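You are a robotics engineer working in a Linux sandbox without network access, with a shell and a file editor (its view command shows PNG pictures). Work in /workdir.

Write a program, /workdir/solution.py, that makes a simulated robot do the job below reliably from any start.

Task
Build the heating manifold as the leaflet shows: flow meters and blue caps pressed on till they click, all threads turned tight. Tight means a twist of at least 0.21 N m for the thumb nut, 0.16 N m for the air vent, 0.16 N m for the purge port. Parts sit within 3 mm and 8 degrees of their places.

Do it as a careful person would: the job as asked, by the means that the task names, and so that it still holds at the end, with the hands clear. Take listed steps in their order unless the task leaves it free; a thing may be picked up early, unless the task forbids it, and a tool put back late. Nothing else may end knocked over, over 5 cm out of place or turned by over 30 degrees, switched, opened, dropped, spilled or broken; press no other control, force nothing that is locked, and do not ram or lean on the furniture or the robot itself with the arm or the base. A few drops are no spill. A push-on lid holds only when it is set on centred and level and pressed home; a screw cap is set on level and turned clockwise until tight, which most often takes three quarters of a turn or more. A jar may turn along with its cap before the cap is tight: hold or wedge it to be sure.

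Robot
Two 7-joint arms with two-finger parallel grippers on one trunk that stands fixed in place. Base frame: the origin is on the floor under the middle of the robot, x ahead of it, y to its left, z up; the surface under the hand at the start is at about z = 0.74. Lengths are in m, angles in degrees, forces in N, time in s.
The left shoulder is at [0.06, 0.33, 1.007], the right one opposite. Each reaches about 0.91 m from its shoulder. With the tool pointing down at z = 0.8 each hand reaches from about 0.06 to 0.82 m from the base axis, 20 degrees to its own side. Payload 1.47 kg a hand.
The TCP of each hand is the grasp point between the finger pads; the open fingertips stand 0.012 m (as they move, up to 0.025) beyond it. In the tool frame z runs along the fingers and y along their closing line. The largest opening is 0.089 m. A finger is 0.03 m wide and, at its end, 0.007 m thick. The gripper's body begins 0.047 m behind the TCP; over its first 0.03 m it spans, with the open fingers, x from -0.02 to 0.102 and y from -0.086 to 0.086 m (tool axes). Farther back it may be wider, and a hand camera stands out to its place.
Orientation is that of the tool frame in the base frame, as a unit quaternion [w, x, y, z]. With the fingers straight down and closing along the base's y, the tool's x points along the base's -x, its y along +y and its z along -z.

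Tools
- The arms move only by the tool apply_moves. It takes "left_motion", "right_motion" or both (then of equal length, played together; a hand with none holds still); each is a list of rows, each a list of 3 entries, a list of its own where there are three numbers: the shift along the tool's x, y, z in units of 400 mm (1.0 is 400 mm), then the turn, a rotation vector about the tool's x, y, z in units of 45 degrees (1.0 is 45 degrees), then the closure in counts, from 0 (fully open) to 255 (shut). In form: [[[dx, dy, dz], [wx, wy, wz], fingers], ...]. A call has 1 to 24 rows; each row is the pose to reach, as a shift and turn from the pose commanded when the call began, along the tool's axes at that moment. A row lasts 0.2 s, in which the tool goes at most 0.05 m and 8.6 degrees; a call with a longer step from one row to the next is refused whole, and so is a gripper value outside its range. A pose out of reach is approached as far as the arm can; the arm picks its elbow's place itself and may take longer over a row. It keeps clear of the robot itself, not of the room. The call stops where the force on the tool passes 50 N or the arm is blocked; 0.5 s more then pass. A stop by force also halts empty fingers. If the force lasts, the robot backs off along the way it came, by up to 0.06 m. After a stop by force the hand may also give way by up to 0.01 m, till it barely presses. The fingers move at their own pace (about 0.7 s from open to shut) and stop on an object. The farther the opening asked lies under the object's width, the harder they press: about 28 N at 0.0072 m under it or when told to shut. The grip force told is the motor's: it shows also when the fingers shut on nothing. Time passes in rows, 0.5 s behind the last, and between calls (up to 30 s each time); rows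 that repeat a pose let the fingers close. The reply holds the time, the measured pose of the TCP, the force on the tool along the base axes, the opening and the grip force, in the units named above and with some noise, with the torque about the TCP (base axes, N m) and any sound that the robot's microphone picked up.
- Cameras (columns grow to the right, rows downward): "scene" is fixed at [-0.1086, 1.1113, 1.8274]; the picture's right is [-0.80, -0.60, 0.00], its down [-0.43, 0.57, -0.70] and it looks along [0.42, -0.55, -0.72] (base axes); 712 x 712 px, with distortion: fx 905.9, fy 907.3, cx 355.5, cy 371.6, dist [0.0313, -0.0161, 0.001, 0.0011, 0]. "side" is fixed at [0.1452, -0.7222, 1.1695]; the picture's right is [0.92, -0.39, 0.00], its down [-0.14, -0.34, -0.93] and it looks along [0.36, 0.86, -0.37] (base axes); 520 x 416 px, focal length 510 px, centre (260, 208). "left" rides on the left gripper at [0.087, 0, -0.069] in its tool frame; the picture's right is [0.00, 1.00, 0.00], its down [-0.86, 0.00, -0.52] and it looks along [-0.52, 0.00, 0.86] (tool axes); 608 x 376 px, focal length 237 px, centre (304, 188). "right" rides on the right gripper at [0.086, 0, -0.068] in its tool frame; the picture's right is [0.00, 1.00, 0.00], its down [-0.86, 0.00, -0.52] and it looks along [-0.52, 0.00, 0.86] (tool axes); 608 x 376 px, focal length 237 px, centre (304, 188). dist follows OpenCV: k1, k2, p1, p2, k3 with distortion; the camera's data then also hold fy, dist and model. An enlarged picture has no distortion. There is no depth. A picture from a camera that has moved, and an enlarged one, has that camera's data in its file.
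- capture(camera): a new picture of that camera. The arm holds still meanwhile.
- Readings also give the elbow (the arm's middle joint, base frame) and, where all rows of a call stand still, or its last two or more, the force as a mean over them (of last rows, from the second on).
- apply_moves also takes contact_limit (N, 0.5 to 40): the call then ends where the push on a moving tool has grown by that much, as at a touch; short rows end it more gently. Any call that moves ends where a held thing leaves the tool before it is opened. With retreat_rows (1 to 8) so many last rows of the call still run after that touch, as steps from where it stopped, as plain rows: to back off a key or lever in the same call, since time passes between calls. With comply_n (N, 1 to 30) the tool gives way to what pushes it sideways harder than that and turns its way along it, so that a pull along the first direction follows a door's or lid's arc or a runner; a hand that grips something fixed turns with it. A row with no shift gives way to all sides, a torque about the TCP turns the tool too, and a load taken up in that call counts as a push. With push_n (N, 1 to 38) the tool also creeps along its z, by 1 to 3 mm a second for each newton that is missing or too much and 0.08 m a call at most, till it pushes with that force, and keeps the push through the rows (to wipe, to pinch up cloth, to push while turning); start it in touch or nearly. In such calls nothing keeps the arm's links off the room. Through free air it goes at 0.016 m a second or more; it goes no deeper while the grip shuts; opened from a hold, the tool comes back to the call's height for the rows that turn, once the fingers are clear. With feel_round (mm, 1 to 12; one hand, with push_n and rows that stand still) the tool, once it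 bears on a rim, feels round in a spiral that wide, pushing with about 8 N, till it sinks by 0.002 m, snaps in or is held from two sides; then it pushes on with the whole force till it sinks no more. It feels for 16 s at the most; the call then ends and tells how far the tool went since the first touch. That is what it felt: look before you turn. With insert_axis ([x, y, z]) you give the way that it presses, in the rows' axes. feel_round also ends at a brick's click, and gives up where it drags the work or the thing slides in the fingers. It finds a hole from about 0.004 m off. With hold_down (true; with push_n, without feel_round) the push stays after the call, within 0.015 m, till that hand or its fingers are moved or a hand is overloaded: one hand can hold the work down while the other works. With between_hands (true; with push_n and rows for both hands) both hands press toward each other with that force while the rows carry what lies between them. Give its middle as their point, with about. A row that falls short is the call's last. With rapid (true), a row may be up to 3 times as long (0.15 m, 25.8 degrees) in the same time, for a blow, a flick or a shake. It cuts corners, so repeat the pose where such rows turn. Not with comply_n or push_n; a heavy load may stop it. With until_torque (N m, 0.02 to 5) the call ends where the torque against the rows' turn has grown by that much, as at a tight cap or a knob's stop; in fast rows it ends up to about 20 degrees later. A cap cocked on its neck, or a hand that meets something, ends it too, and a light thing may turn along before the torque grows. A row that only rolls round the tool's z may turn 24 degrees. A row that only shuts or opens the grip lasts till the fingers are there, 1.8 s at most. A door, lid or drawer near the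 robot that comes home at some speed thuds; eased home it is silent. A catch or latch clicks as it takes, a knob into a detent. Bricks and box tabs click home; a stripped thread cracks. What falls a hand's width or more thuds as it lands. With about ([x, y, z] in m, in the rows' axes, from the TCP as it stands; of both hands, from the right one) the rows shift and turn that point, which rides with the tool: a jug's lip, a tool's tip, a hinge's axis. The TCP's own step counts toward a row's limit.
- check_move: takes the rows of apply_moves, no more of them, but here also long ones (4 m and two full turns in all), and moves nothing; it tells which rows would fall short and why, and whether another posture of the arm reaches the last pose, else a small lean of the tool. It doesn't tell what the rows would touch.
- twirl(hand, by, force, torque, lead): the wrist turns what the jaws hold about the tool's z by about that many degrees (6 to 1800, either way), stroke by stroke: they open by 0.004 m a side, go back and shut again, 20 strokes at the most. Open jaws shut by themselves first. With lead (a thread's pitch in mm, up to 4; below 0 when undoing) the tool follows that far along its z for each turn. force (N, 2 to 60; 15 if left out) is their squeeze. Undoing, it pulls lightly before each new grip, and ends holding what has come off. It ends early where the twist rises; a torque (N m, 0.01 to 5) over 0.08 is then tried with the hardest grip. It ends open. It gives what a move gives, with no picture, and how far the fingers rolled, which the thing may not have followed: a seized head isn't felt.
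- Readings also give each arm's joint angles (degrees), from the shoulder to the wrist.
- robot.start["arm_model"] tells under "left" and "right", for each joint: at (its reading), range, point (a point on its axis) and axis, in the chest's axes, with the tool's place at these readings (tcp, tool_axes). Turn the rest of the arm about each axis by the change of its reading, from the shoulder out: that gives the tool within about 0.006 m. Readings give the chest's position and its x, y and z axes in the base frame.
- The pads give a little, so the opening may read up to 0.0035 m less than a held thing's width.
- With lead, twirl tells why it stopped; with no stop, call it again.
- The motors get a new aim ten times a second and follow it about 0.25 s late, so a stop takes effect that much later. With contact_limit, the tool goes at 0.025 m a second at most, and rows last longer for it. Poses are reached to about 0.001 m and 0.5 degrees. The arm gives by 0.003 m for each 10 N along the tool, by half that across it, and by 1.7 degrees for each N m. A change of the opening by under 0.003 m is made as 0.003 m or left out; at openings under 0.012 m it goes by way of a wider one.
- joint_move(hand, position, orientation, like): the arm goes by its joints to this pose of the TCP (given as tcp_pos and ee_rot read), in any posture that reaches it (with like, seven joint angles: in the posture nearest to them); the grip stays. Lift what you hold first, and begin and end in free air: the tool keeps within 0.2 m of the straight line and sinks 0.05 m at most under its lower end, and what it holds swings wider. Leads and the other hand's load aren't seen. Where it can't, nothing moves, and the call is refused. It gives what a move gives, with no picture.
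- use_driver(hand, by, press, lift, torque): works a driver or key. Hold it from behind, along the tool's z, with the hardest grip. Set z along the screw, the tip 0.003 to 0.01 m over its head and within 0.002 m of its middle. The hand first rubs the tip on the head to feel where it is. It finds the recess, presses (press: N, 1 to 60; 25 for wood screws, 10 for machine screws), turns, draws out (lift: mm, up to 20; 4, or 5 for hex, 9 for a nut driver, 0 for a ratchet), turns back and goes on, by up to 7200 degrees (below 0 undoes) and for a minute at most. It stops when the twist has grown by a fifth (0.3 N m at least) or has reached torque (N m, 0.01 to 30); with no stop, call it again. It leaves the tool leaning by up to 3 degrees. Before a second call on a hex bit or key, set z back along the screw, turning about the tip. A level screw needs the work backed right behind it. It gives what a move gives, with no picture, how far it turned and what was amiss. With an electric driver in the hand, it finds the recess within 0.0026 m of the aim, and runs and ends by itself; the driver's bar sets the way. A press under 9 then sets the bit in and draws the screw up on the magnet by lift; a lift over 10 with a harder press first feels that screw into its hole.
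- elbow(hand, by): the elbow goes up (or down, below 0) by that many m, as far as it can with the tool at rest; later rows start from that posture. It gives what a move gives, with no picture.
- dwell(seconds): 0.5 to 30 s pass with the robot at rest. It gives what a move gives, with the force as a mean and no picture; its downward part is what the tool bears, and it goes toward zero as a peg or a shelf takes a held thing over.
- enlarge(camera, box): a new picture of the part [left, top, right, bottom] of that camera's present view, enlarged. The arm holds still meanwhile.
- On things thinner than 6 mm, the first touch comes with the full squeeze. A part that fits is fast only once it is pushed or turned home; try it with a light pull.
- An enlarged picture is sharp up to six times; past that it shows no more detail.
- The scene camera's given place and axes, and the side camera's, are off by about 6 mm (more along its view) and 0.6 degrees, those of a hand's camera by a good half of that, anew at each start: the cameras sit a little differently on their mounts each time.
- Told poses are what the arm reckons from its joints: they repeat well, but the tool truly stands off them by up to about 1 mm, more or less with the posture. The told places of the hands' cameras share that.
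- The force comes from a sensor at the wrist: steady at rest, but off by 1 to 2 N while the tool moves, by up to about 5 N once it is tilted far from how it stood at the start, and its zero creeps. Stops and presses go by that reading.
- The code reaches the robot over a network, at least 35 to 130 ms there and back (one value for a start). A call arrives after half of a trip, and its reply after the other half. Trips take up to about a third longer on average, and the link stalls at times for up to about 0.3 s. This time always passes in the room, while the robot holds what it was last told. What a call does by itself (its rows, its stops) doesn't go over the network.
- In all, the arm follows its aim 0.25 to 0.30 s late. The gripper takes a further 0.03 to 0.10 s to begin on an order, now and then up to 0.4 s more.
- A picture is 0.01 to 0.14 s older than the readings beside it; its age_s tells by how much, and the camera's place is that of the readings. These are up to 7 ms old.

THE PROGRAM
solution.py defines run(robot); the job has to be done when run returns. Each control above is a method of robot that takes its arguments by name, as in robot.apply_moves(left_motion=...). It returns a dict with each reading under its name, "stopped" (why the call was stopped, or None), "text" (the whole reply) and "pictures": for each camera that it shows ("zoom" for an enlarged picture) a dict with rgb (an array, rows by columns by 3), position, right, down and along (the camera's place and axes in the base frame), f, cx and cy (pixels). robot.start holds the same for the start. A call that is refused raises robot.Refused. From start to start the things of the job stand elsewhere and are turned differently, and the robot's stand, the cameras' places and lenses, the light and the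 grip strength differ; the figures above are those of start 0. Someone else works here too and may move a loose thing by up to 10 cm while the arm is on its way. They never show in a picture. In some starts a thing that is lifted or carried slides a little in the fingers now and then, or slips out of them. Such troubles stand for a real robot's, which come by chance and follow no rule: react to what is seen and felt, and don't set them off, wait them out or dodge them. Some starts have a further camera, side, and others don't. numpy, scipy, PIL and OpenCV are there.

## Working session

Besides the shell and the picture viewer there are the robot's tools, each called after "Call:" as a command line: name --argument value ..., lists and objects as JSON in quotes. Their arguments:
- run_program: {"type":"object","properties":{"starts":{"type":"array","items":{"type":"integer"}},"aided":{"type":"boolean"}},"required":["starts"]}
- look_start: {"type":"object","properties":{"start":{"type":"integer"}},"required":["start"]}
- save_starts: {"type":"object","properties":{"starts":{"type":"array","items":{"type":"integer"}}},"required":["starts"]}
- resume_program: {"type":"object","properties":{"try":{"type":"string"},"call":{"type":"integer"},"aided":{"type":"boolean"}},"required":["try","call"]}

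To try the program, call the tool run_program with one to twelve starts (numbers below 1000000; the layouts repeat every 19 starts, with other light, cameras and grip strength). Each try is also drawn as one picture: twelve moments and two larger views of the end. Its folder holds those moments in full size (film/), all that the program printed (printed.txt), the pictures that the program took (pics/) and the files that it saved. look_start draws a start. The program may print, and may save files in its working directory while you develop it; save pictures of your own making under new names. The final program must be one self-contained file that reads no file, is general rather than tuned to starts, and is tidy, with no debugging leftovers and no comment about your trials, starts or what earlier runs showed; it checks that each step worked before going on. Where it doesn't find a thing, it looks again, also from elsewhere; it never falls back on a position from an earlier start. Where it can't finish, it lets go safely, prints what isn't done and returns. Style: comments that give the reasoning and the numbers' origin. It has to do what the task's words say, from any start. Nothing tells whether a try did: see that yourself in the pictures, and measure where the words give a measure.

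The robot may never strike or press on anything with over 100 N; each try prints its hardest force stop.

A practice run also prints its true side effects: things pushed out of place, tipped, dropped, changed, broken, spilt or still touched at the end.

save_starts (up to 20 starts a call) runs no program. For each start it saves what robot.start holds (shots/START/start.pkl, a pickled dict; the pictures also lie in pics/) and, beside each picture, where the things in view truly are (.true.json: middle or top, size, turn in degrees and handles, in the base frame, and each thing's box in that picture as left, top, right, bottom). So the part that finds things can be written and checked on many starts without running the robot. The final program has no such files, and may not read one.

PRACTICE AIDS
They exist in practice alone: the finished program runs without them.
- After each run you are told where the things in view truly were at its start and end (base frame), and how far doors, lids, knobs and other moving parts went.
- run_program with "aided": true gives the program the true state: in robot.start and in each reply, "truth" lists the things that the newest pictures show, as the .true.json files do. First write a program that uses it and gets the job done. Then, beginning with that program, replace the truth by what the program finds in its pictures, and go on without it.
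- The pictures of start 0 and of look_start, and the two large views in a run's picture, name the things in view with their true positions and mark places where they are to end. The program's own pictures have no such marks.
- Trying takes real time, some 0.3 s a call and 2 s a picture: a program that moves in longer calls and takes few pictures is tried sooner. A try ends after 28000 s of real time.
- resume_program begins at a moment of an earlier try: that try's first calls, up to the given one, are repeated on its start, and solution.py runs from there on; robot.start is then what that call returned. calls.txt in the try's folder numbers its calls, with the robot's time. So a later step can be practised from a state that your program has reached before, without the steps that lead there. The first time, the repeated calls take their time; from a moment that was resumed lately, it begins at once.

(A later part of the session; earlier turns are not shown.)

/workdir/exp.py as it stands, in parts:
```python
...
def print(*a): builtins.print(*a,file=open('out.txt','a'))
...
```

View /workdir/v/a.png

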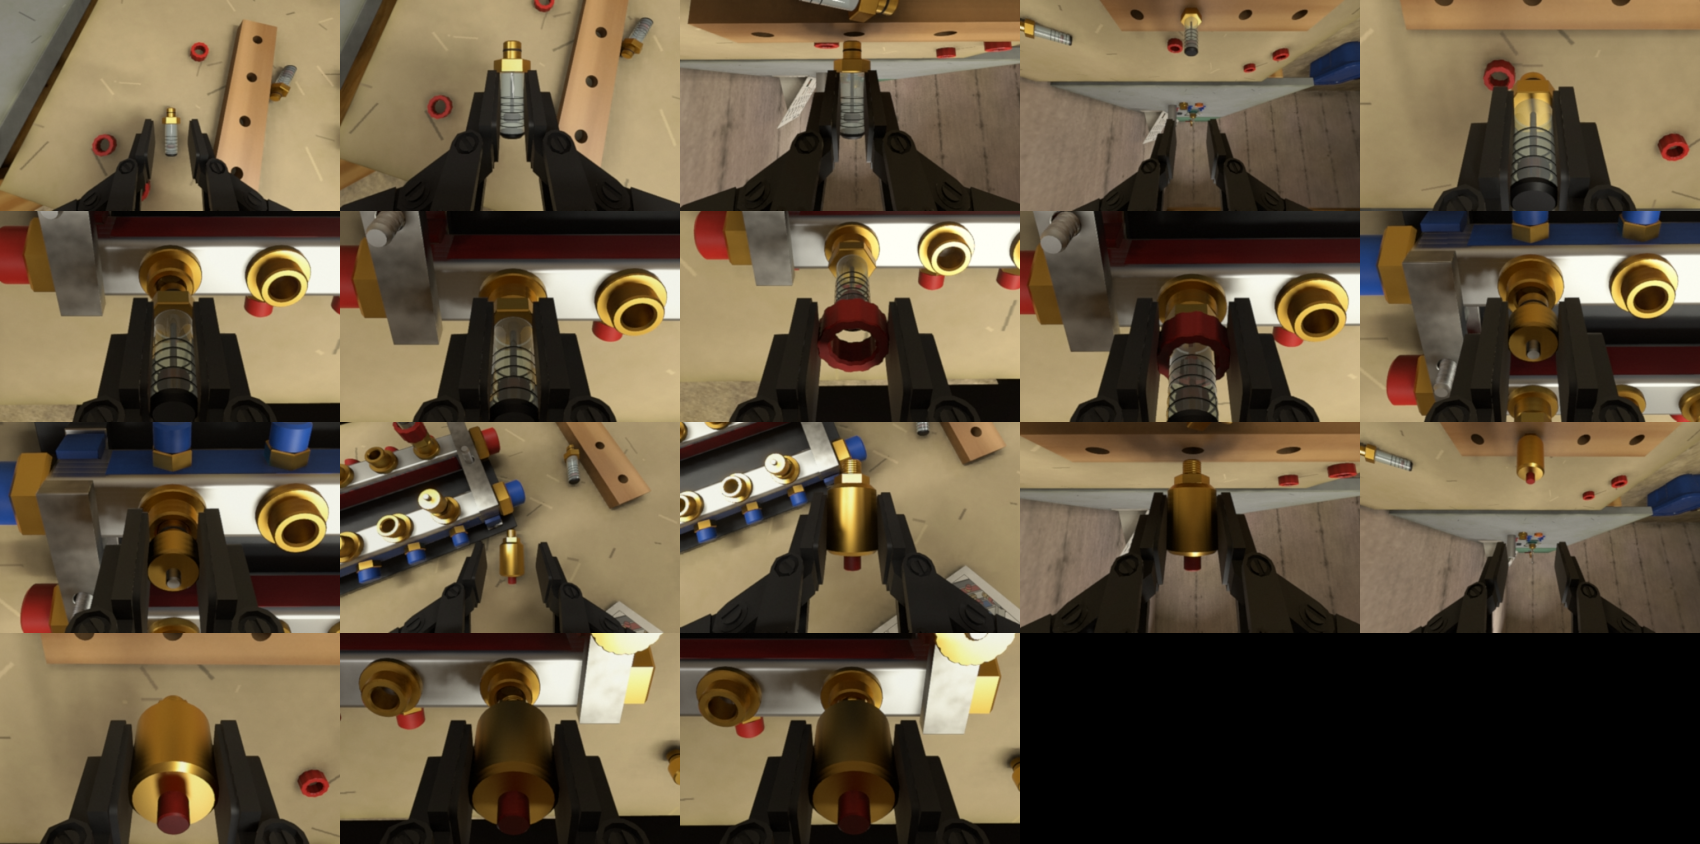

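```bash
cd /workdir; ls; cat exp.py
```

```text
base.py
cal0.npy
exp.py
fit0.py
mont.py
pics
runs
shots
show.py
solution.py
start0
t1.py
t2.py
t3.py
t4.py
t5.py
t6.py
v
x3.npy
import numpy as np, cv2, pickle
from scipy.spatial.transform import Rotation as Rot
np.set_printoptions(precision=4,suppress=True,linewidth=200)
def q2R(q): return Rot.from_quat([q[1],q[2],q[3],q[0]]).as_matrix()
def Rz(d): return Rot.from_euler('z',d,degrees=True).as_matrix()
def Ry(d): return Rot.from_euler('y',d,degrees=True).as_matrix()
DOWN=np.diag([-1.,1,-1]); UP=np.array([0,0,1.])
def tip(o): return (12+np.sqrt(55**2-(o*500-8.98)**2)-42.04)/1000
LOG=[]
import builtins
def print(*a): builtins.print(*a,file=open('out.txt','a'))
class Arm:
    def __init__(s,robot,side='left'):
        s.r=robot; s.side=side; s.last=robot.start
        if side+'_tcp_pos' not in s.last: s.last=robot.dwell(seconds=0.5)
        s.g=255 if s.last[side+'_grasp_force']>5 else 255*(1-s.last[side+'_opening']/0.0889)
        s.g=float(np.clip(s.g,0,255))
    p=property(lambda s:np.array(s.last[s.side+'_tcp_pos']))
    R=property(lambda s:q2R(s.last[s.side+'_ee_rot']))
    def yaw(s):
        y=np.degrees(np.arctan2(-s.R[0,1],s.R[1,1])); sg=1 if s.side=='left' else -1
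        az=np.degrees(np.arctan2(s.p[1]-sg*.33,s.p[0]-.06)); ref=az+sg*(s.last[s.side+'_joint angles'][6]+175)
        return ref+(y-ref+180)%360-180
    def show(s,tag):
        r=s.last; h=s.side
        print(f"{tag}: t{r['time']} p{np.round(s.p*1000,1)} yaw{s.yaw():.1f} F{r[h+'_contact_force']} T{r[h+'_torque']} o{r[h+'_opening']} g{r[h+'_grasp_force']} stop={(r['stopped'] or '')[-200:][:70]}",
              {k:v for k,v in r.items() if not k.startswith(('left_','right_','chest','left j','right j','stopped in','arm_model')) and k not in('text','pictures','truth','time','stopped')})
    def call(s,name,**kw):
        s.last=getattr(s.r,name)(**kw); return s.last
    def rows(s,rows,**kw): return s.call('apply_moves',**{s.side+'_motion':rows},**kw)
    def go(s,p=None,yaw=None,tilt=None,step=0.04,hold=1,**kw):
        p0,R0,y0=s.p,s.R,s.yaw(); p=p0 if p is None else np.array(p,float); yaw=y0 if yaw is None else yaw
        S0=Rz(-y0)@R0; S1=S0 if tilt is None else Ry(tilt)@DOWN; rv=Rot.from_matrix(S1@S0.T).as_rotvec()
        n=max(1,int(np.ceil(max(np.linalg.norm(p-p0)/step,np.hypot(yaw-y0,np.degrees(np.linalg.norm(rv)))/8))))
        P=[(p0+(p-p0)*k/n,Rz(y0+(yaw-y0)*k/n)@Rot.from_rotvec(rv*k/n).as_matrix()@S0) for k in range(1,n+1)]; P+=[P[-1]]*hold
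        while P:
            c,P=P[:20],P[20:]
            r=s.rows([[(R0.T@(a-p0)/.4).tolist(),(Rot.from_matrix(R0.T@B).as_rotvec(degrees=True)/45).tolist(),s.g] for a,B in c],**kw)
            if r['stopped']: break
            p0,R0=c[-1]
        return r
    def to(s,p,yaw=None,tilt=None):
        s.go(p,yaw,tilt); s.go(p,yaw,tilt)
    def grip(s,o):
        s.g=255*(1-o/0.0889); return s.still(2)
    def still(s,n=2,**kw): return s.rows([[[0,0,0],[0,0,0],s.g]]*n,**kw)
    def up(s,z): return s.go([*s.p[:2],z])
    def snap(s,tag,box=None,cam=None):
        cam=cam or s.side
        p=s.r.capture(camera=cam)['pictures'][cam] if box is None else s.r.enlarge(camera=cam,box=box)['pictures']['zoom']
        LOG.append(dict(tag=tag,pic=p,read={k:v for k,v in s.last.items() if k not in('pictures','text')}))
def dump(): pickle.dump(LOG,open('log.pkl','wb'))
HB=[224,150,384,300]
def PL(x,y,z): return np.array([.45195,.27295,.74])+Rz(-0.65)@np.array([x,y,z])/1000
def pick(A,xy,yaw,ztip,w,spare=0.016,safe=0.9):
    A.up(safe); A.go([*xy,safe],yaw,0); A.grip(w+spare); z=ztip+tip(w)
    A.to([*xy,z+0.04],yaw,0); A.go([*xy,z],yaw,0,contact_limit=10); A.show('down'); A.grip(0); A.show('shut'); A.up(safe); A.still(3); A.show('lifted')
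def tr(A,name):
    print('   ',[(t['centre'],t['yaw'],t['tilt']) for t in A.last.get('truth',[]) if t['name']==name])
def Rt(yaw,tilt): return Rz(yaw)@Ry(tilt)@DOWN
def tiltpick(A,G,yaw,w,low=0.001):
    """G: point on the axis; yaw: heading of the top end. returns the tcp offset from G in tool axes"""
    R=Rt(yaw,45); corner=R@[-0.0154,0,tip(w)]
    p=np.array([G[0],G[1],.74+low])-corner
    A.up(.9); A.go([*p[:2],.9],yaw,45); A.grip(w+.016); A.to(p+[0,0,.04],yaw,45); A.snap('pre'); A.go(p,yaw,45,contact_limit=8); A.show('down'); A.grip(0); A.show('shut'); off=A.R.T@(A.p-G)
    A.up(.88); A.show('lifted'); A.snap('held',[204,130,404,376]); return off
def stand(A,H,yaw,off,hg,t=-45):
    """H: hole's mouth; hg: height of G over the part's bottom"""
    p=np.array(H)+[0,0,hg]+Rt(yaw,t)@off
    A.go([*p[:2],.9],yaw,t); A.to(p+[0,0,.004],yaw,t); A.show('over'); A.snap('over',[204,130,404,376])
    A.go(p-[0,0,.016],yaw,t,contact_limit=4); A.show('touch'); print('   depth',p[2]-A.p[2])
    if p[2]-A.p[2]<.006:
        A.still(4,push_n=8,feel_round=4,insert_axis=(A.R.T@-UP).tolist()); A.show('feel'); print('   depth',p[2]-A.p[2])
    A.grip(A.last[A.side+'_opening']+.014); A.up(.9); A.snap('stood')
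def put(A,T,under,w,fs=(),name='',yaw=179.35,deep=.03):
    z=T[2]+under+tip(w)
    A.go([*T[:2],.92],yaw); A.to([*T[:2],z+.003],yaw,0); A.show('over'); A.snap('over',HB)
    A.go([*T[:2],z-deep],contact_limit=4); A.show('touch'); print('depth',z-A.p[2]); tr(A,name)
    for f in fs:
        A.still(6,push_n=f); A.show('push%d'%f); tr(A,name)
    A.snap('pushed',HB)
```

```bash
cd /workdir; cat fit0.py; cat t4.py; cat show.py mont.py; cat solution.py | tail -80
```

```text
# offline measuring tools
import numpy as np, cv2, pickle
from scipy.spatial import ConvexHull
from scipy.optimize import least_squares
from scipy.ndimage import map_coordinates, gaussian_filter1d
from base import *
np.set_printoptions(precision=4,suppress=True,linewidth=200)
def cam(p,cal=None):
    A=np.c_[p['right'],p['down'],p['along']]
    u,_,vt=np.linalg.svd(A); A=u@vt
    c=np.array(p['position'],float)
    if cal is not None:
        c=c+A@cal[:3]; A=A@Rot.from_rotvec(cal[3:6]).as_matrix()
    return dict(position=c,right=A[:,0],down=A[:,1],along=A[:,2],A=A,f=p['f'],cx=p['cx']-OFF,cy=p['cy']-OFF,rgb=p['rgb'])
OFF=0.5
def back(c,uv,z):
    uv=np.atleast_2d(uv); d=np.c_[(uv[:,0]-c['cx'])/c['f'],(uv[:,1]-c['cy'])/c['f'],np.ones(len(uv))]@c['A'].T
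    return c['position']+d*((z-c['position'][2])/d[:,2])[:,None]
def ortho(c,O,U,V,ur,vr,res=1e-4,grid=0.005):
    us=np.arange(ur[0],ur[1],res); vs=np.arange(vr[1],vr[0],-res)
    X=np.array(O)+us[None,:,None]*np.array(U)+vs[:,None,None]*np.array(V)
    uv=project(c,X.reshape(-1,3)).reshape(len(vs),len(us),2).astype(np.float32)
    im=cv2.remap(np.ascontiguousarray(c['rgb'][:,:,::-1]),uv[...,0],uv[...,1],cv2.INTER_CUBIC)
    if grid:
        o=im.copy()
        for k in range(int(np.ceil(ur[0]/grid)),int(ur[1]/grid)+1):
            x=int(round((k*grid-ur[0])/res)); cv2.line(o,(x,0),(x,len(vs)),(0,255,0),1)
            if k%2==0: cv2.putText(im,str(round(k*grid*1000)),(x+1,10),0,0.35,(255,0,255));cv2.putText(o,str(round(k*grid*1000)),(x+1,10),0,0.35,(255,0,255))
        for k in range(int(np.ceil(vr[0]/grid)),int(vr[1]/grid)+1):
            y=int(round((vr[1]-k*grid)/res)); cv2.line(o,(0,y),(len(us),y),(0,255,0),1)
            if k%2==0: cv2.putText(im,str(round(k*grid*1000)),(0,y-1),0,0.35,(255,0,255));cv2.putText(o,str(round(k*grid*1000)),(0,y-1),0,0.35,(255,0,255))
        im=cv2.addWeighted(im,0.7,o,0.3,0)
    return im
def lathe(prof,n=32,phase=0):
    a=np.arange(n)*2*np.pi/n+phase
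    return np.vstack([np.c_[r*np.cos(a),r*np.sin(a),np.full(n,z)] for r,z in prof])/1000
def box(x0,x1,y0,y1,z0,z1): return np.array([[x,y,z] for x in(x0,x1) for y in(y0,y1) for z in(z0,z1)])/1000
def planes(V):
    e=ConvexHull(V,qhull_options='QJ').equations
    return e[np.unique(np.round(e*[1,1,1,100],2),axis=0,return_index=True)[1]]
def first_hit(Vs,Ps,o,D):
    T=np.full((len(Ps),len(D)),np.inf)
    for k,E in enumerate(Ps):
        num=-(E[:,:3]@o+E[:,3]); den=D@E[:,:3].T
        with np.errstate(all='ignore'): t=num/den
        t0=np.where(den<0,t,-np.inf).max(1); t1=np.where(den>0,t,np.inf).min(1)
        T[k]=np.where((t0<t1)&(t0>0),t0,np.inf)
    return T
def outline(sol,c,gap=5):
    """sol: list of (V world, mat). returns solid index,i,j,lam,normal"""
    Ps=[planes(V) for V,m in sol]; out=[]
    H,W=c['rgb'].shape[:2]
    for k,(V,m) in enumerate(sol):
        if m=='mask' or ((V-c['position'])@c['along']).min()<0.02: continue
        uv=project(c,V); h=cv2.convexHull(uv.astype(np.float32),returnPoints=False)[:,0]; h2=np.roll(h,-1)
        e=uv[h2]-uv[h]; l=np.linalg.norm(e,axis=1); cs=np.r_[0,np.cumsum(l)]
        s=np.arange(gap/2,cs[-1],gap); q=np.searchsorted(cs,s)-1; lam=(s-cs[q])/l[q]
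        n=np.c_[e[:,1],-e[:,0]]/(l[:,None]+1e-9)
        if (n*(uv[h]-uv.mean(0))).sum()<0: n=-n
        out.append(np.c_[np.full(len(s),k),h[q],h2[q],lam,n[q]])
    if not out: return np.zeros((0,6))
    o=np.vstack(out); X=pts(sol,o); uv=project(c,X)
    ok=(uv[:,0]>6)&(uv[:,0]<W-6)&(uv[:,1]>6)&(uv[:,1]<H-6); o,X,uv=o[ok],X[ok],uv[ok]
    if not len(o): return o
    ray=lambda u:np.c_[(u[:,0]-c['cx'])/c['f'],(u[:,1]-c['cy'])/c['f'],np.ones(len(u))]@c['A'].T
    mats=np.array([m for V,m in sol]+['none'])
    def seen(u):
        T=first_hit(None,Ps,c['position'],ray(u)); return np.where(np.isfinite(T.min(0)),T.argmin(0),-1),T.min(0)
    ki,ti=seen(uv-o[:,4:]*1.0); ko,to=seen(uv+o[:,4:]*2.0); z=(X-c['position'])@c['along']
    ok=(ki==o[:,0])&(to>z-0.0007)&(mats[ki]!=mats[ko])&(mats[ko]!='mask')
    return o[ok]
def pts(sol,o):
    off=np.r_[0,np.cumsum([len(V) for V,m in sol])]; A=np.vstack([V for V,m in sol]); b=off[o[:,0].astype(int)]
    return A[b+o[:,1].astype(int)]*(1-o[:,3:4])+A[b+o[:,2].astype(int)]*o[:,3:4]
def edges(c,uv,n,w):
    im=c.setdefault('blur',None)
    if im is None: im=c['blur']=cv2.GaussianBlur(c['rgb'].astype(np.float32),(0,0),0.9)
    d=np.arange(-w-2,w+2.01,0.5); S=(uv[:,None]+d[None,:,None]*n[:,None]).astype(np.float32)
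    P=cv2.remap(im,S[...,0],S[...,1],cv2.INTER_CUBIC,borderMode=cv2.BORDER_REPLICATE)
    G=(P[:,2:]-P[:,:-2]); d=d[1:-1]; Pm=P[:,1:-1]+10; u=Pm/np.linalg.norm(Pm,axis=2,keepdims=True)
    al=(G*u).sum(2); g=np.sqrt(al**2+6*np.maximum((G**2).sum(2)-al**2,0))
    pk=(g[:,1:-1]>=g[:,:-2])&(g[:,1:-1]>g[:,2:])
    with np.errstate(all='ignore'): sub=np.where(pk,0.25*(g[:,:-2]-g[:,2:])/(g[:,:-2]-2*g[:,1:-1]+g[:,2:]),0)
    s=np.where(pk,g[:,1:-1],0); return d[1:-1]+sub,s**2/(s**2+10**2)
def fit(x,views,scene,camf,sig=(2,1,0.5,0.3),prior=None,verbose=False):
    """scene(x,k)->solids, camf(x,k)->cam; x scaled to ~mm; sig in mm"""
    x=np.array(x,float); x0=x.copy()
    for sg in sig:
        D=[]
        for k in views:
            c=camf(x,k); sol=scene(x,k); o=outline(sol,c)
            if len(o)<5: continue
            X=pts(sol,o); uv=project(c,X); px=c['f']/((X-c['position'])@c['along'])/1000
            sp=np.maximum(sg*px,0.7); d,s=edges(c,uv,o[:,4:],np.ceil(2.5*sp.max()))
            J=np.zeros((len(o),len(x)))
            for i in range(len(x)):
                y=x.copy(); y[i]+=0.01; J[:,i]=((project(camf(y,k),pts(scene(y,k),o))-uv)*o[:,4:]).sum(1)/0.01
            D.append((J,d,s,sp,px))
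        dx=np.zeros(len(x)); pr=np.full(len(x),1e-2) if prior is None else np.array(prior,float)
        for it in range(12):
            Hh=np.diag(pr); b=pr*(x0-x); rr=[]
            for J,d,s,sp,px in D:
                w=s*np.exp(-0.5*((d-(J@dx)[:,None])/sp[:,None])**2); W=w.sum(1); t=(w*d).sum(1)/(W+1e-9); cf=W/(W+0.15)/np.maximum(0.3*px,0.7)**2
                Hh+=J.T@(J*cf[:,None]); b+=J.T@(cf*t); rr.append(np.c_[(t-J@dx)/px,W/(W+0.15)])
            dx=np.linalg.solve(Hh,b)
        x+=dx; rr=np.vstack(rr)
        if verbose: print(sg,len(rr),'rms',np.sqrt((rr[:,0]**2*rr[:,1]).sum()/rr[:,1].sum()).round(3),'sup',rr[:,1].mean().round(2))
    return x
def overlay(sol,c):
    im=np.ascontiguousarray(c['rgb'][:,:,::-1]); o=outline(sol,c,4)
    if len(o):
        for u in project(c,pts(sol,o)): cv2.circle(im,(int(u[0]*16),int(u[1]*16)),8,(0,255,0),-1,cv2.LINE_AA,4)
    return im
def place(sol,R,t): return [(V@R.T+t,m) for V,m in sol]
def fingermask(l,side):
    r=l['read']; R=q2R(r[side+'_ee_rot']); p=np.array(r[side+'_tcp_pos']); o=r[side+'_opening']*500
    return place([(box(-19,19,o-4,o+14,-50,17),'mask'),(box(-19,19,-o-14,-o+4,-50,17),'mask'),(box(-25,25,o,o+40,-50,-15),'mask'),(box(-25,25,-o-40,-o,-50,-15),'mask')],R,p)
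from fit0 import *
from mont import mont
L=[l for l in pickle.load(open('runs/004_start0/log.pkl','rb')) if l['tag'] in('fingz',)][:4]
L+=pickle.load(open('runs/006_start0/log.pkl','rb'))[8:]
names='cx cy cz rx ry rz f tip pw pe pr pt fw fr ft ribw ribe ribt plen oo'.split()
x=np.array([-.5,1,-.2,-1.9,-1.9,1.5,0, 12,15,1,3,2,16,3,7,8,8,13,38,0.])
def rbox(w,y0,y1,z0,z1,r):
    a=np.linspace(0,np.pi/2,5); q=np.c_[w-r+r*np.cos(a),r*np.sin(a)]
    P=[(s*u,y,z) for u,v in q for s in(1,-1) for y in(y0,y1) for z in(z1-r+v,z0+r-v)]
    return np.array(P)/1000
def scene(x,k):
    p=dict(zip(names,x)); r=L[k]['read']; o=r['left_opening']*500+p['oo']; t=p['tip']+np.sqrt(55**2-(o-8.98)**2)-42.04
    S=[]
    for s in(1,-1):
        S+=[(rbox(p['pw'],s*o,s*(o+p['pt']),t-p['pe']-p['plen'],t-p['pe'],p['pr']),'k'),(rbox(p['fw'],s*(o+p['pt']),s*(o+p['ft']),t-40,t,p['fr']),'k'),
            (rbox(p['ribw'],s*(o+6),s*(o+p['ribt']),t-50,t-p['ribe'],p['ribw']-0.01),'k'),(box(-17,17,s*(o+2),s*(o+50),t-80,t-37),'mask')]
    return S
C={}
def camf(x,k):
    p=dict(L[k]['pic']); a=np.radians(31.13); p.update(position=[.0866,0,-.0695],right=[0,1,0],down=[-np.cos(a),0,-np.sin(a)],along=[-np.sin(a),0,np.cos(a)])
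    c=cam(p,np.r_[x[:3]/1000,np.radians(x[3:6]/10)]); c['f']*=1+x[6]/1000
    if k not in C: C[k]=cv2.GaussianBlur(c['rgb'].astype(np.float32),(0,0),0.9)
    c['blur']=C[k]; return c
if __name__=='__main__':
  prior=np.full(len(x),1e-2)
  import sys
  for n in sys.argv[1:]: prior[names.index(n)]=1e8
  x=fit(x,range(len(L)),scene,camf,sig=(1.5,1,0.7,0.5,0.3,0.2),verbose=True,prior=prior)
  print({n:round(float(v),2) for n,v in zip(names,x)})
  mont([overlay(scene(x,k),camf(x,k)) for k in(0,2,4,7,8,12)],'v/a.png',3,0.9)
import sys,pickle,glob
from mont import *
d=sorted(glob.glob('runs/%s*'%sys.argv[1]))[-1]
L=pickle.load(open(d+'/log.pkl','rb')); print(d,[(i,l['tag']) for i,l in enumerate(L)])
idx=[int(a) for a in sys.argv[4:]] or range(len(L))
mont([L[i]['pic']['rgb'][:,:,::-1] for i in idx],'v/a.png',int(sys.argv[2]),float(sys.argv[3]))
import sys,cv2,numpy as np
def mont(files,out,cols,scale=1.0):
    ims=[cv2.imread(f) if isinstance(f,str) else f for f in files]
    ims=[cv2.resize(i,None,fx=scale,fy=scale,interpolation=cv2.INTER_AREA if scale<1 else cv2.INTER_CUBIC) for i in ims]
    h=max(i.shape[0] for i in ims); w=max(i.shape[1] for i in ims)
    rows=(len(ims)+cols-1)//cols
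    M=np.zeros((rows*h,cols*w,3),np.uint8)
    for k,i in enumerate(ims):
        r,c=divmod(k,cols); M[r*h:r*h+i.shape[0],c*w:c*w+i.shape[1]]=i
    cv2.imwrite(out,M)
if __name__=='__main__':
    mont(sys.argv[4:],sys.argv[1],int(sys.argv[2]),float(sys.argv[3]))
        return ref+(y-ref+180)%360-180
    def show(s,tag):
        r=s.last; h=s.side
        print(f"{tag}: t{r['time']} p{np.round(s.p*1000,1)} yaw{s.yaw():.1f} F{r[h+'_contact_force']} T{r[h+'_torque']} o{r[h+'_opening']} g{r[h+'_grasp_force']} stop={(r['stopped'] or '')[-200:][:70]}",
              {k:v for k,v in r.items() if not k.startswith(('left_','right_','chest','left j','right j','stopped in','arm_model')) and k not in('text','pictures','truth','time','stopped')})
    def call(s,name,**kw):
        s.last=getattr(s.r,name)(**kw); return s.last
    def rows(s,rows,**kw): return s.call('apply_moves',**{s.side+'_motion':rows},**kw)
    def go(s,p=None,yaw=None,tilt=None,step=0.04,hold=1,**kw):
        p0,R0,y0=s.p,s.R,s.yaw(); p=p0 if p is None else np.array(p,float); yaw=y0 if yaw is None else yaw
        S0=Rz(-y0)@R0; S1=S0 if tilt is None else Ry(tilt)@DOWN; rv=Rot.from_matrix(S1@S0.T).as_rotvec()
        n=max(1,int(np.ceil(max(np.linalg.norm(p-p0)/step,np.hypot(yaw-y0,np.degrees(np.linalg.norm(rv)))/8))))
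        P=[(p0+(p-p0)*k/n,Rz(y0+(yaw-y0)*k/n)@Rot.from_rotvec(rv*k/n).as_matrix()@S0) for k in range(1,n+1)]; P+=[P[-1]]*hold
        while P:
            c,P=P[:20],P[20:]
            r=s.rows([[(R0.T@(a-p0)/.4).tolist(),(Rot.from_matrix(R0.T@B).as_rotvec(degrees=True)/45).tolist(),s.g] for a,B in c],**kw)
            if r['stopped']: break
            p0,R0=c[-1]
        return r
    def to(s,p,yaw=None,tilt=None):
        s.go(p,yaw,tilt); s.go(p,yaw,tilt)
    def grip(s,o):
        s.g=255*(1-o/0.0889); return s.still(2)
    def still(s,n=2,**kw): return s.rows([[[0,0,0],[0,0,0],s.g]]*n,**kw)
    def up(s,z): return s.go([*s.p[:2],z])
    def snap(s,tag,box=None,cam=None):
        cam=cam or s.side
        p=s.r.capture(camera=cam)['pictures'][cam] if box is None else s.r.enlarge(camera=cam,box=box)['pictures']['zoom']
        LOG.append(dict(tag=tag,pic=p,read={k:v for k,v in s.last.items() if k not in('pictures','text')}))
def dump(): pickle.dump(LOG,open('log.pkl','wb'))
HB=[224,150,384,300]
def PL(x,y,z): return np.array([.45195,.27295,.74])+Rz(-0.65)@np.array([x,y,z])/1000
def pick(A,xy,yaw,ztip,w,spare=0.016,safe=0.9):
    A.up(safe); A.go([*xy,safe],yaw,0); A.grip(w+spare); z=ztip+tip(w)
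    A.to([*xy,z+0.04],yaw,0); A.go([*xy,z],yaw,0,contact_limit=10); A.show('down'); A.grip(0); A.show('shut'); A.up(safe); A.still(3); A.show('lifted')
def tr(A,name):
    print('   ',[(t['centre'],t['yaw'],t['tilt']) for t in A.last.get('truth',[]) if t['name']==name])
def Rt(yaw,tilt): return Rz(yaw)@Ry(tilt)@DOWN
def tiltpick(A,G,yaw,w,low=0.001):
    """G: point on the axis; yaw: heading of the top end. returns the tcp offset from G in tool axes"""
    R=Rt(yaw,45); corner=R@[-0.0154,0,tip(w)]
    p=np.array([G[0],G[1],.74+low])-corner
    A.up(.9); A.go([*p[:2],.9],yaw,45); A.grip(w+.016); A.to(p+[0,0,.04],yaw,45); A.snap('pre'); A.go(p,yaw,45,contact_limit=8); A.show('down'); A.grip(0); A.show('shut'); off=A.R.T@(A.p-G)
    A.up(.88); A.show('lifted'); A.snap('held',[204,130,404,376]); return off
def stand(A,H,yaw,off,hg,t=-45):
    """H: hole's mouth; hg: height of G over the part's bottom"""
    p=np.array(H)+[0,0,hg]+Rt(yaw,t)@off
    A.go([*p[:2],.9],yaw,t); A.to(p+[0,0,.004],yaw,t); A.show('over'); A.snap('over',[204,130,404,376])
    A.go(p-[0,0,.016],yaw,t,contact_limit=4); A.show('touch'); print('   depth',p[2]-A.p[2])
    if p[2]-A.p[2]<.006:
        A.still(4,push_n=8,feel_round=4,insert_axis=(A.R.T@-UP).tolist()); A.show('feel'); print('   depth',p[2]-A.p[2])
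    A.grip(A.last[A.side+'_opening']+.014); A.up(.9); A.snap('stood')
def put(A,T,under,w,fs=(),name='',yaw=179.35,deep=.03):
    z=T[2]+under+tip(w)
    A.go([*T[:2],.92],yaw); A.to([*T[:2],z+.003],yaw,0); A.show('over'); A.snap('over',HB)
    A.go([*T[:2],z-deep],contact_limit=4); A.show('touch'); print('depth',z-A.p[2]); tr(A,name)
    for f in fs:
        A.still(6,push_n=f); A.show('push%d'%f); tr(A,name)
    A.snap('pushed',HB)
def run(robot):
    A=Arm(robot)
    A.up(.9)
    a=np.array([np.cos(np.radians(-164)),np.sin(np.radians(-164)),0]); G=np.array([.369,.663,.7483])+a*.012
    off=tiltpick(A,G,196,.015); print(off)
    stand(A,(.4652,.5802,.759),90,off,.041,-49); tr(A,'flow meter')
    pick(A,(.4652,.5802),90,.759+.0095,.015); tr(A,'flow meter'); A.snap('held',HB)
    put(A,PL(-42.3,80,62),.0215,.015,(5,10,15,20,25,30,35),'flow meter')
    A.grip(.03); A.up(.92); tr(A,'flow meter')
    pick(A,(.491,.655),180,.7415,.026)
    put(A,PL(-42.3,80,108),.0015,.026,(5,15,25),'lock ring',deep=.045)
    A.grip(.036); A.up(.92); tr(A,'lock ring')
    pick(A,(.421,.087),90,.753,.019)
    put(A,PL(42.3,80,62),.013,.019,(5,15,25),'valve insert')
    A.grip(.032); A.up(.92); tr(A,'valve insert')
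    a=np.array([.0595,-.0241,0])/.0642; G=np.array([.5328,.4109,.755])+a*.041
    off=tiltpick(A,G,np.degrees(np.arctan2(a[1],a[0]))+360,.03); print(off)
    stand(A,(.4652,.5802,.759),90,off,.041)
    pick(A,(.4652,.5802),90,.759+.02,.03); A.snap('held',HB)
    put(A,PL(-42.3,-78,62),.03,.03,(5,),'')
    dump()
```

View /workdir/start0/pics/000_scene.png

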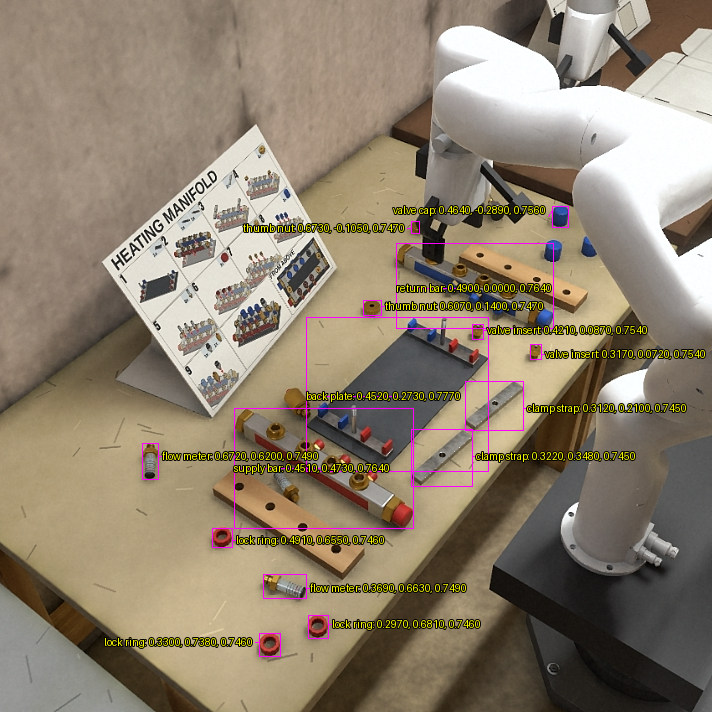

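```bash
cd /workdir; cat runs/010_start0/out.txt | cut -c1-220 | tail -50; python3 -c "
import json,glob
f=sorted(glob.glob('shots/0/pics/*.true.json'))
print(f)
for t in json.load(open(f[0])): print(t)
" | cut -c1-250
```

```text
    [([0.672, 0.62, 0.749], 134.0, 94), ([0.411, 0.354, 0.819], 0.0, 0)]
push30: t342.6 p[413.  353.6 834.7] yaw179.5 F[-8.5, 0.8, 28.3] T[0.11, 0.34, -0.03] o0.0148 g28.0 stop= {}
    [([0.672, 0.62, 0.749], 134.0, 94), ([0.411, 0.354, 0.819], 0.0, 0)]
push35: t344.4 p[413.  353.6 834.7] yaw179.4 F[-12.1, 0.6, 36.0] T[0.1, 0.43, -0.05] o0.0148 g27.7 stop= {}
    [([0.672, 0.62, 0.749], 134.0, 94), ([0.411, 0.354, 0.819], 0.0, 0)]
    [([0.672, 0.62, 0.749], 134.0, 94), ([0.411, 0.354, 0.819], 0.0, 0)]
down: t357.6 p[491.3 655.  765.9] yaw179.8 F[0.1, -0.1, -0.1] T[0.02, 0.02, 0.0] o0.0414 g0.0 stop= {}
shut: t359.1 p[491.4 655.  766.1] yaw179.8 F[0.4, -0.1, -0.2] T[0.02, 0.06, 0.0] o0.0255 g27.7 stop= {}
lifted: t362.0 p[490.6 654.8 900.6] yaw179.8 F[0.1, -0.2, -0.2] T[0.04, 0.03, -0.01] o0.0255 g27.4 stop= {}
over: t366.7 p[411.  353.4 877.4] yaw179.2 F[0.2, -0.2, -0.5] T[0.05, 0.02, 0.0] o0.0255 g27.9 stop= {}
touch: t369.5 p[410.9 353.2 836.7] yaw179.3 F[0.0, 0.2, 0.6] T[0.04, 0.04, 0.0] o0.0255 g28.1 stop=stopped in row 3 (left hand): the force on the tool changed by as much {}
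depth 0.03761289053459249
    [([0.297, 0.681, 0.746], 53.0, 0), ([0.33, 0.738, 0.746], 57.0, 0), ([0.411, 0.353, 0.816], -175.0, 0)]
push5: t371.3 p[411.1 353.2 836.7] yaw179.3 F[-2.0, 0.2, 4.9] T[0.02, 0.08, 0.0] o0.0255 g27.4 stop= {}
    [([0.297, 0.681, 0.746], 53.0, 0), ([0.33, 0.738, 0.746], 57.0, 0), ([0.411, 0.353, 0.816], -175.0, 0)]
push15: t373.2 p[411.6 353.3 836.4] yaw179.3 F[-3.8, -0.2, 13.5] T[0.05, 0.17, 0.0] o0.0255 g27.9 stop= {}
    [([0.297, 0.681, 0.746], 53.0, 0), ([0.33, 0.738, 0.746], 57.0, 0), ([0.412, 0.353, 0.816], -174.0, 0)]
push25: t375.0 p[413.2 353.3 831.4] yaw179.1 F[-6.5, -0.8, 21.3] T[0.06, 0.15, -0.07] o0.0255 g28.2 stop= {}
    [([0.297, 0.681, 0.746], 53.0, 0), ([0.33, 0.738, 0.746], 57.0, 0), ([0.412, 0.353, 0.816], -174.0, 0)]
    [([0.297, 0.681, 0.746], 53.0, 0), ([0.33, 0.738, 0.746], 57.0, 0), ([0.412, 0.353, 0.816], -174.0, 0)]
down: t388.6 p[420.1  87.7 778. ] yaw89.9 F[-0.1, 0.0, 0.0] T[0.02, -0.02, 0.0] o0.0357 g0.1 stop= {}
shut: t389.8 p[420.   87.8 777.9] yaw89.8 F[-0.1, 0.0, -0.2] T[0.02, 0.0, 0.0] o0.0186 g27.7 stop= {}
lifted: t392.7 p[420.8  87.7 900.1] yaw89.8 F[0.1, -0.1, -0.6] T[0.03, 0.02, 0.0] o0.0186 g27.6 stop= {}
over: t398.2 p[495.6 352.5 843.1] yaw179.1 F[-0.1, -0.2, -0.7] T[0.04, -0.01, 0.0] o0.0186 g27.4 stop= {}
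touch: t399.5 p[494.9 353.  838.7] yaw179.1 F[0.3, 0.1, -0.6] T[0.01, 0.01, -0.01] o0.0186 g28.2 stop=stopped in row 1 (left hand): the force on the tool changed by as much {}
depth 0.0012575417632462171
    [([0.298, -0.233, 0.754], 32.0, 0), ([0.317, 0.072, 0.754], 54.0, 0), ([0.496, 0.353, 0.814], 133.0, 0)]
push5: t401.3 p[494.8 353.  838.7] yaw179.2 F[0.0, 0.9, 3.8] T[0.07, 0.03, 0.0] o0.0186 g27.4 stop= {}
    [([0.298, -0.233, 0.754], 32.0, 0), ([0.317, 0.072, 0.754], 54.0, 0), ([0.496, 0.353, 0.814], 133.0, 0)]
push15: t403.2 p[494.9 353.2 838.5] yaw179.2 F[-5.1, 1.5, 14.1] T[0.05, 0.14, -0.03] o0.0186 g28.0 stop= {}
    [([0.298, -0.233, 0.754], 32.0, 0), ([0.317, 0.072, 0.754], 54.0, 0), ([0.496, 0.353, 0.814], 133.0, 0)]
push25: t405.0 p[497.5 353.2 831.9] yaw179.3 F[-4.5, 1.9, 19.7] T[0.05, 0.14, 0.0] o0.0186 g27.5 stop= {}
    [([0.298, -0.233, 0.754], 32.0, 0), ([0.317, 0.072, 0.754], 54.0, 0), ([0.497, 0.353, 0.814], 132.0, 3)]
    [([0.298, -0.233, 0.754], 32.0, 0), ([0.317, 0.072, 0.754], 54.0, 0), ([0.496, 0.353, 0.811], 132.0, 3)]
down: t421.8 p[577.4 393.4 768.1] yaw338.2 F[-0.1, -0.1, -0.5] T[0.03, 0.06, -0.02] o0.0464 g0.0 stop= {}
shut: t423.0 p[577.5 393.4 768.2] yaw338.2 F[-0.2, 0.1, -0.7] T[0.01, 0.04, -0.02] o0.03 g28.0 stop= {}
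lifted: t424.5 p[577.4 392.7 881.2] yaw338.2 F[0.4, 0.0, -1.9] T[0.03, 0.12, 0.0] o0.03 g28.1 stop= {}
[ 0.0043  0.0005 -0.0143]
over: t435.1 p[464.9 567.8 811.5] yaw89.9 F[0.1, 0.2, -2.0] T[0.08, 0.04, 0.03] o0.03 g28.2 stop= {}
touch: t436.9 p[464.9 567.3 795.5] yaw90.4 F[-0.3, -0.1, -0.3] T[0.11, 0.07, 0.03] o0.03 g28.0 stop=stopped in row 2 (left hand): the force on the tool changed by as much {}
   depth 0.011568983075201822
down: t448.5 p[464.  580.  803.7] yaw89.8 F[0.0, -0.3, -0.4] T[0.06, 0.01, 0.0] o0.0467 g0.1 stop= {}
shut: t449.7 p[464.1 580.1 803.9] yaw90.3 F[0.1, -0.2, -0.2] T[0.06, -0.02, 0.0] o0.03 g27.9 stop= {}
lifted: t452.4 p[464.6 580.2 899.3] yaw90.3 F[-0.3, -0.3, -1.5] T[0.06, -0.04, 0.0] o0.03 g27.8 stop= {}
over: t458.0 p[408.4 194.6 859.7] yaw179.5 F[-0.1, -0.2, -1.3] T[0.06, -0.01, 0.0] o0.03 g27.6 stop= {}
touch: t459.3 p[409.5 195.4 856.2] yaw179.5 F[0.2, 0.3, -1.4] T[-0.01, 0.04, 0.0] o0.03 g27.8 stop=stopped in row 1 (left hand): the force on the tool changed by as much {}
depth 0.00042954911099968296
    []
push5: t461.1 p[409.8 195.2 853.5] yaw179.5 F[-0.2, 2.0, 3.3] T[0.18, 0.07, 0.0] o0.03 g28.0 stop= {}
    []
['shots/0/pics/000_left.true.json', 'shots/0/pics/000_right.true.json', 'shots/0/pics/000_scene.true.json', 'shots/0/pics/000_side.true.json']
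time_s
things
```

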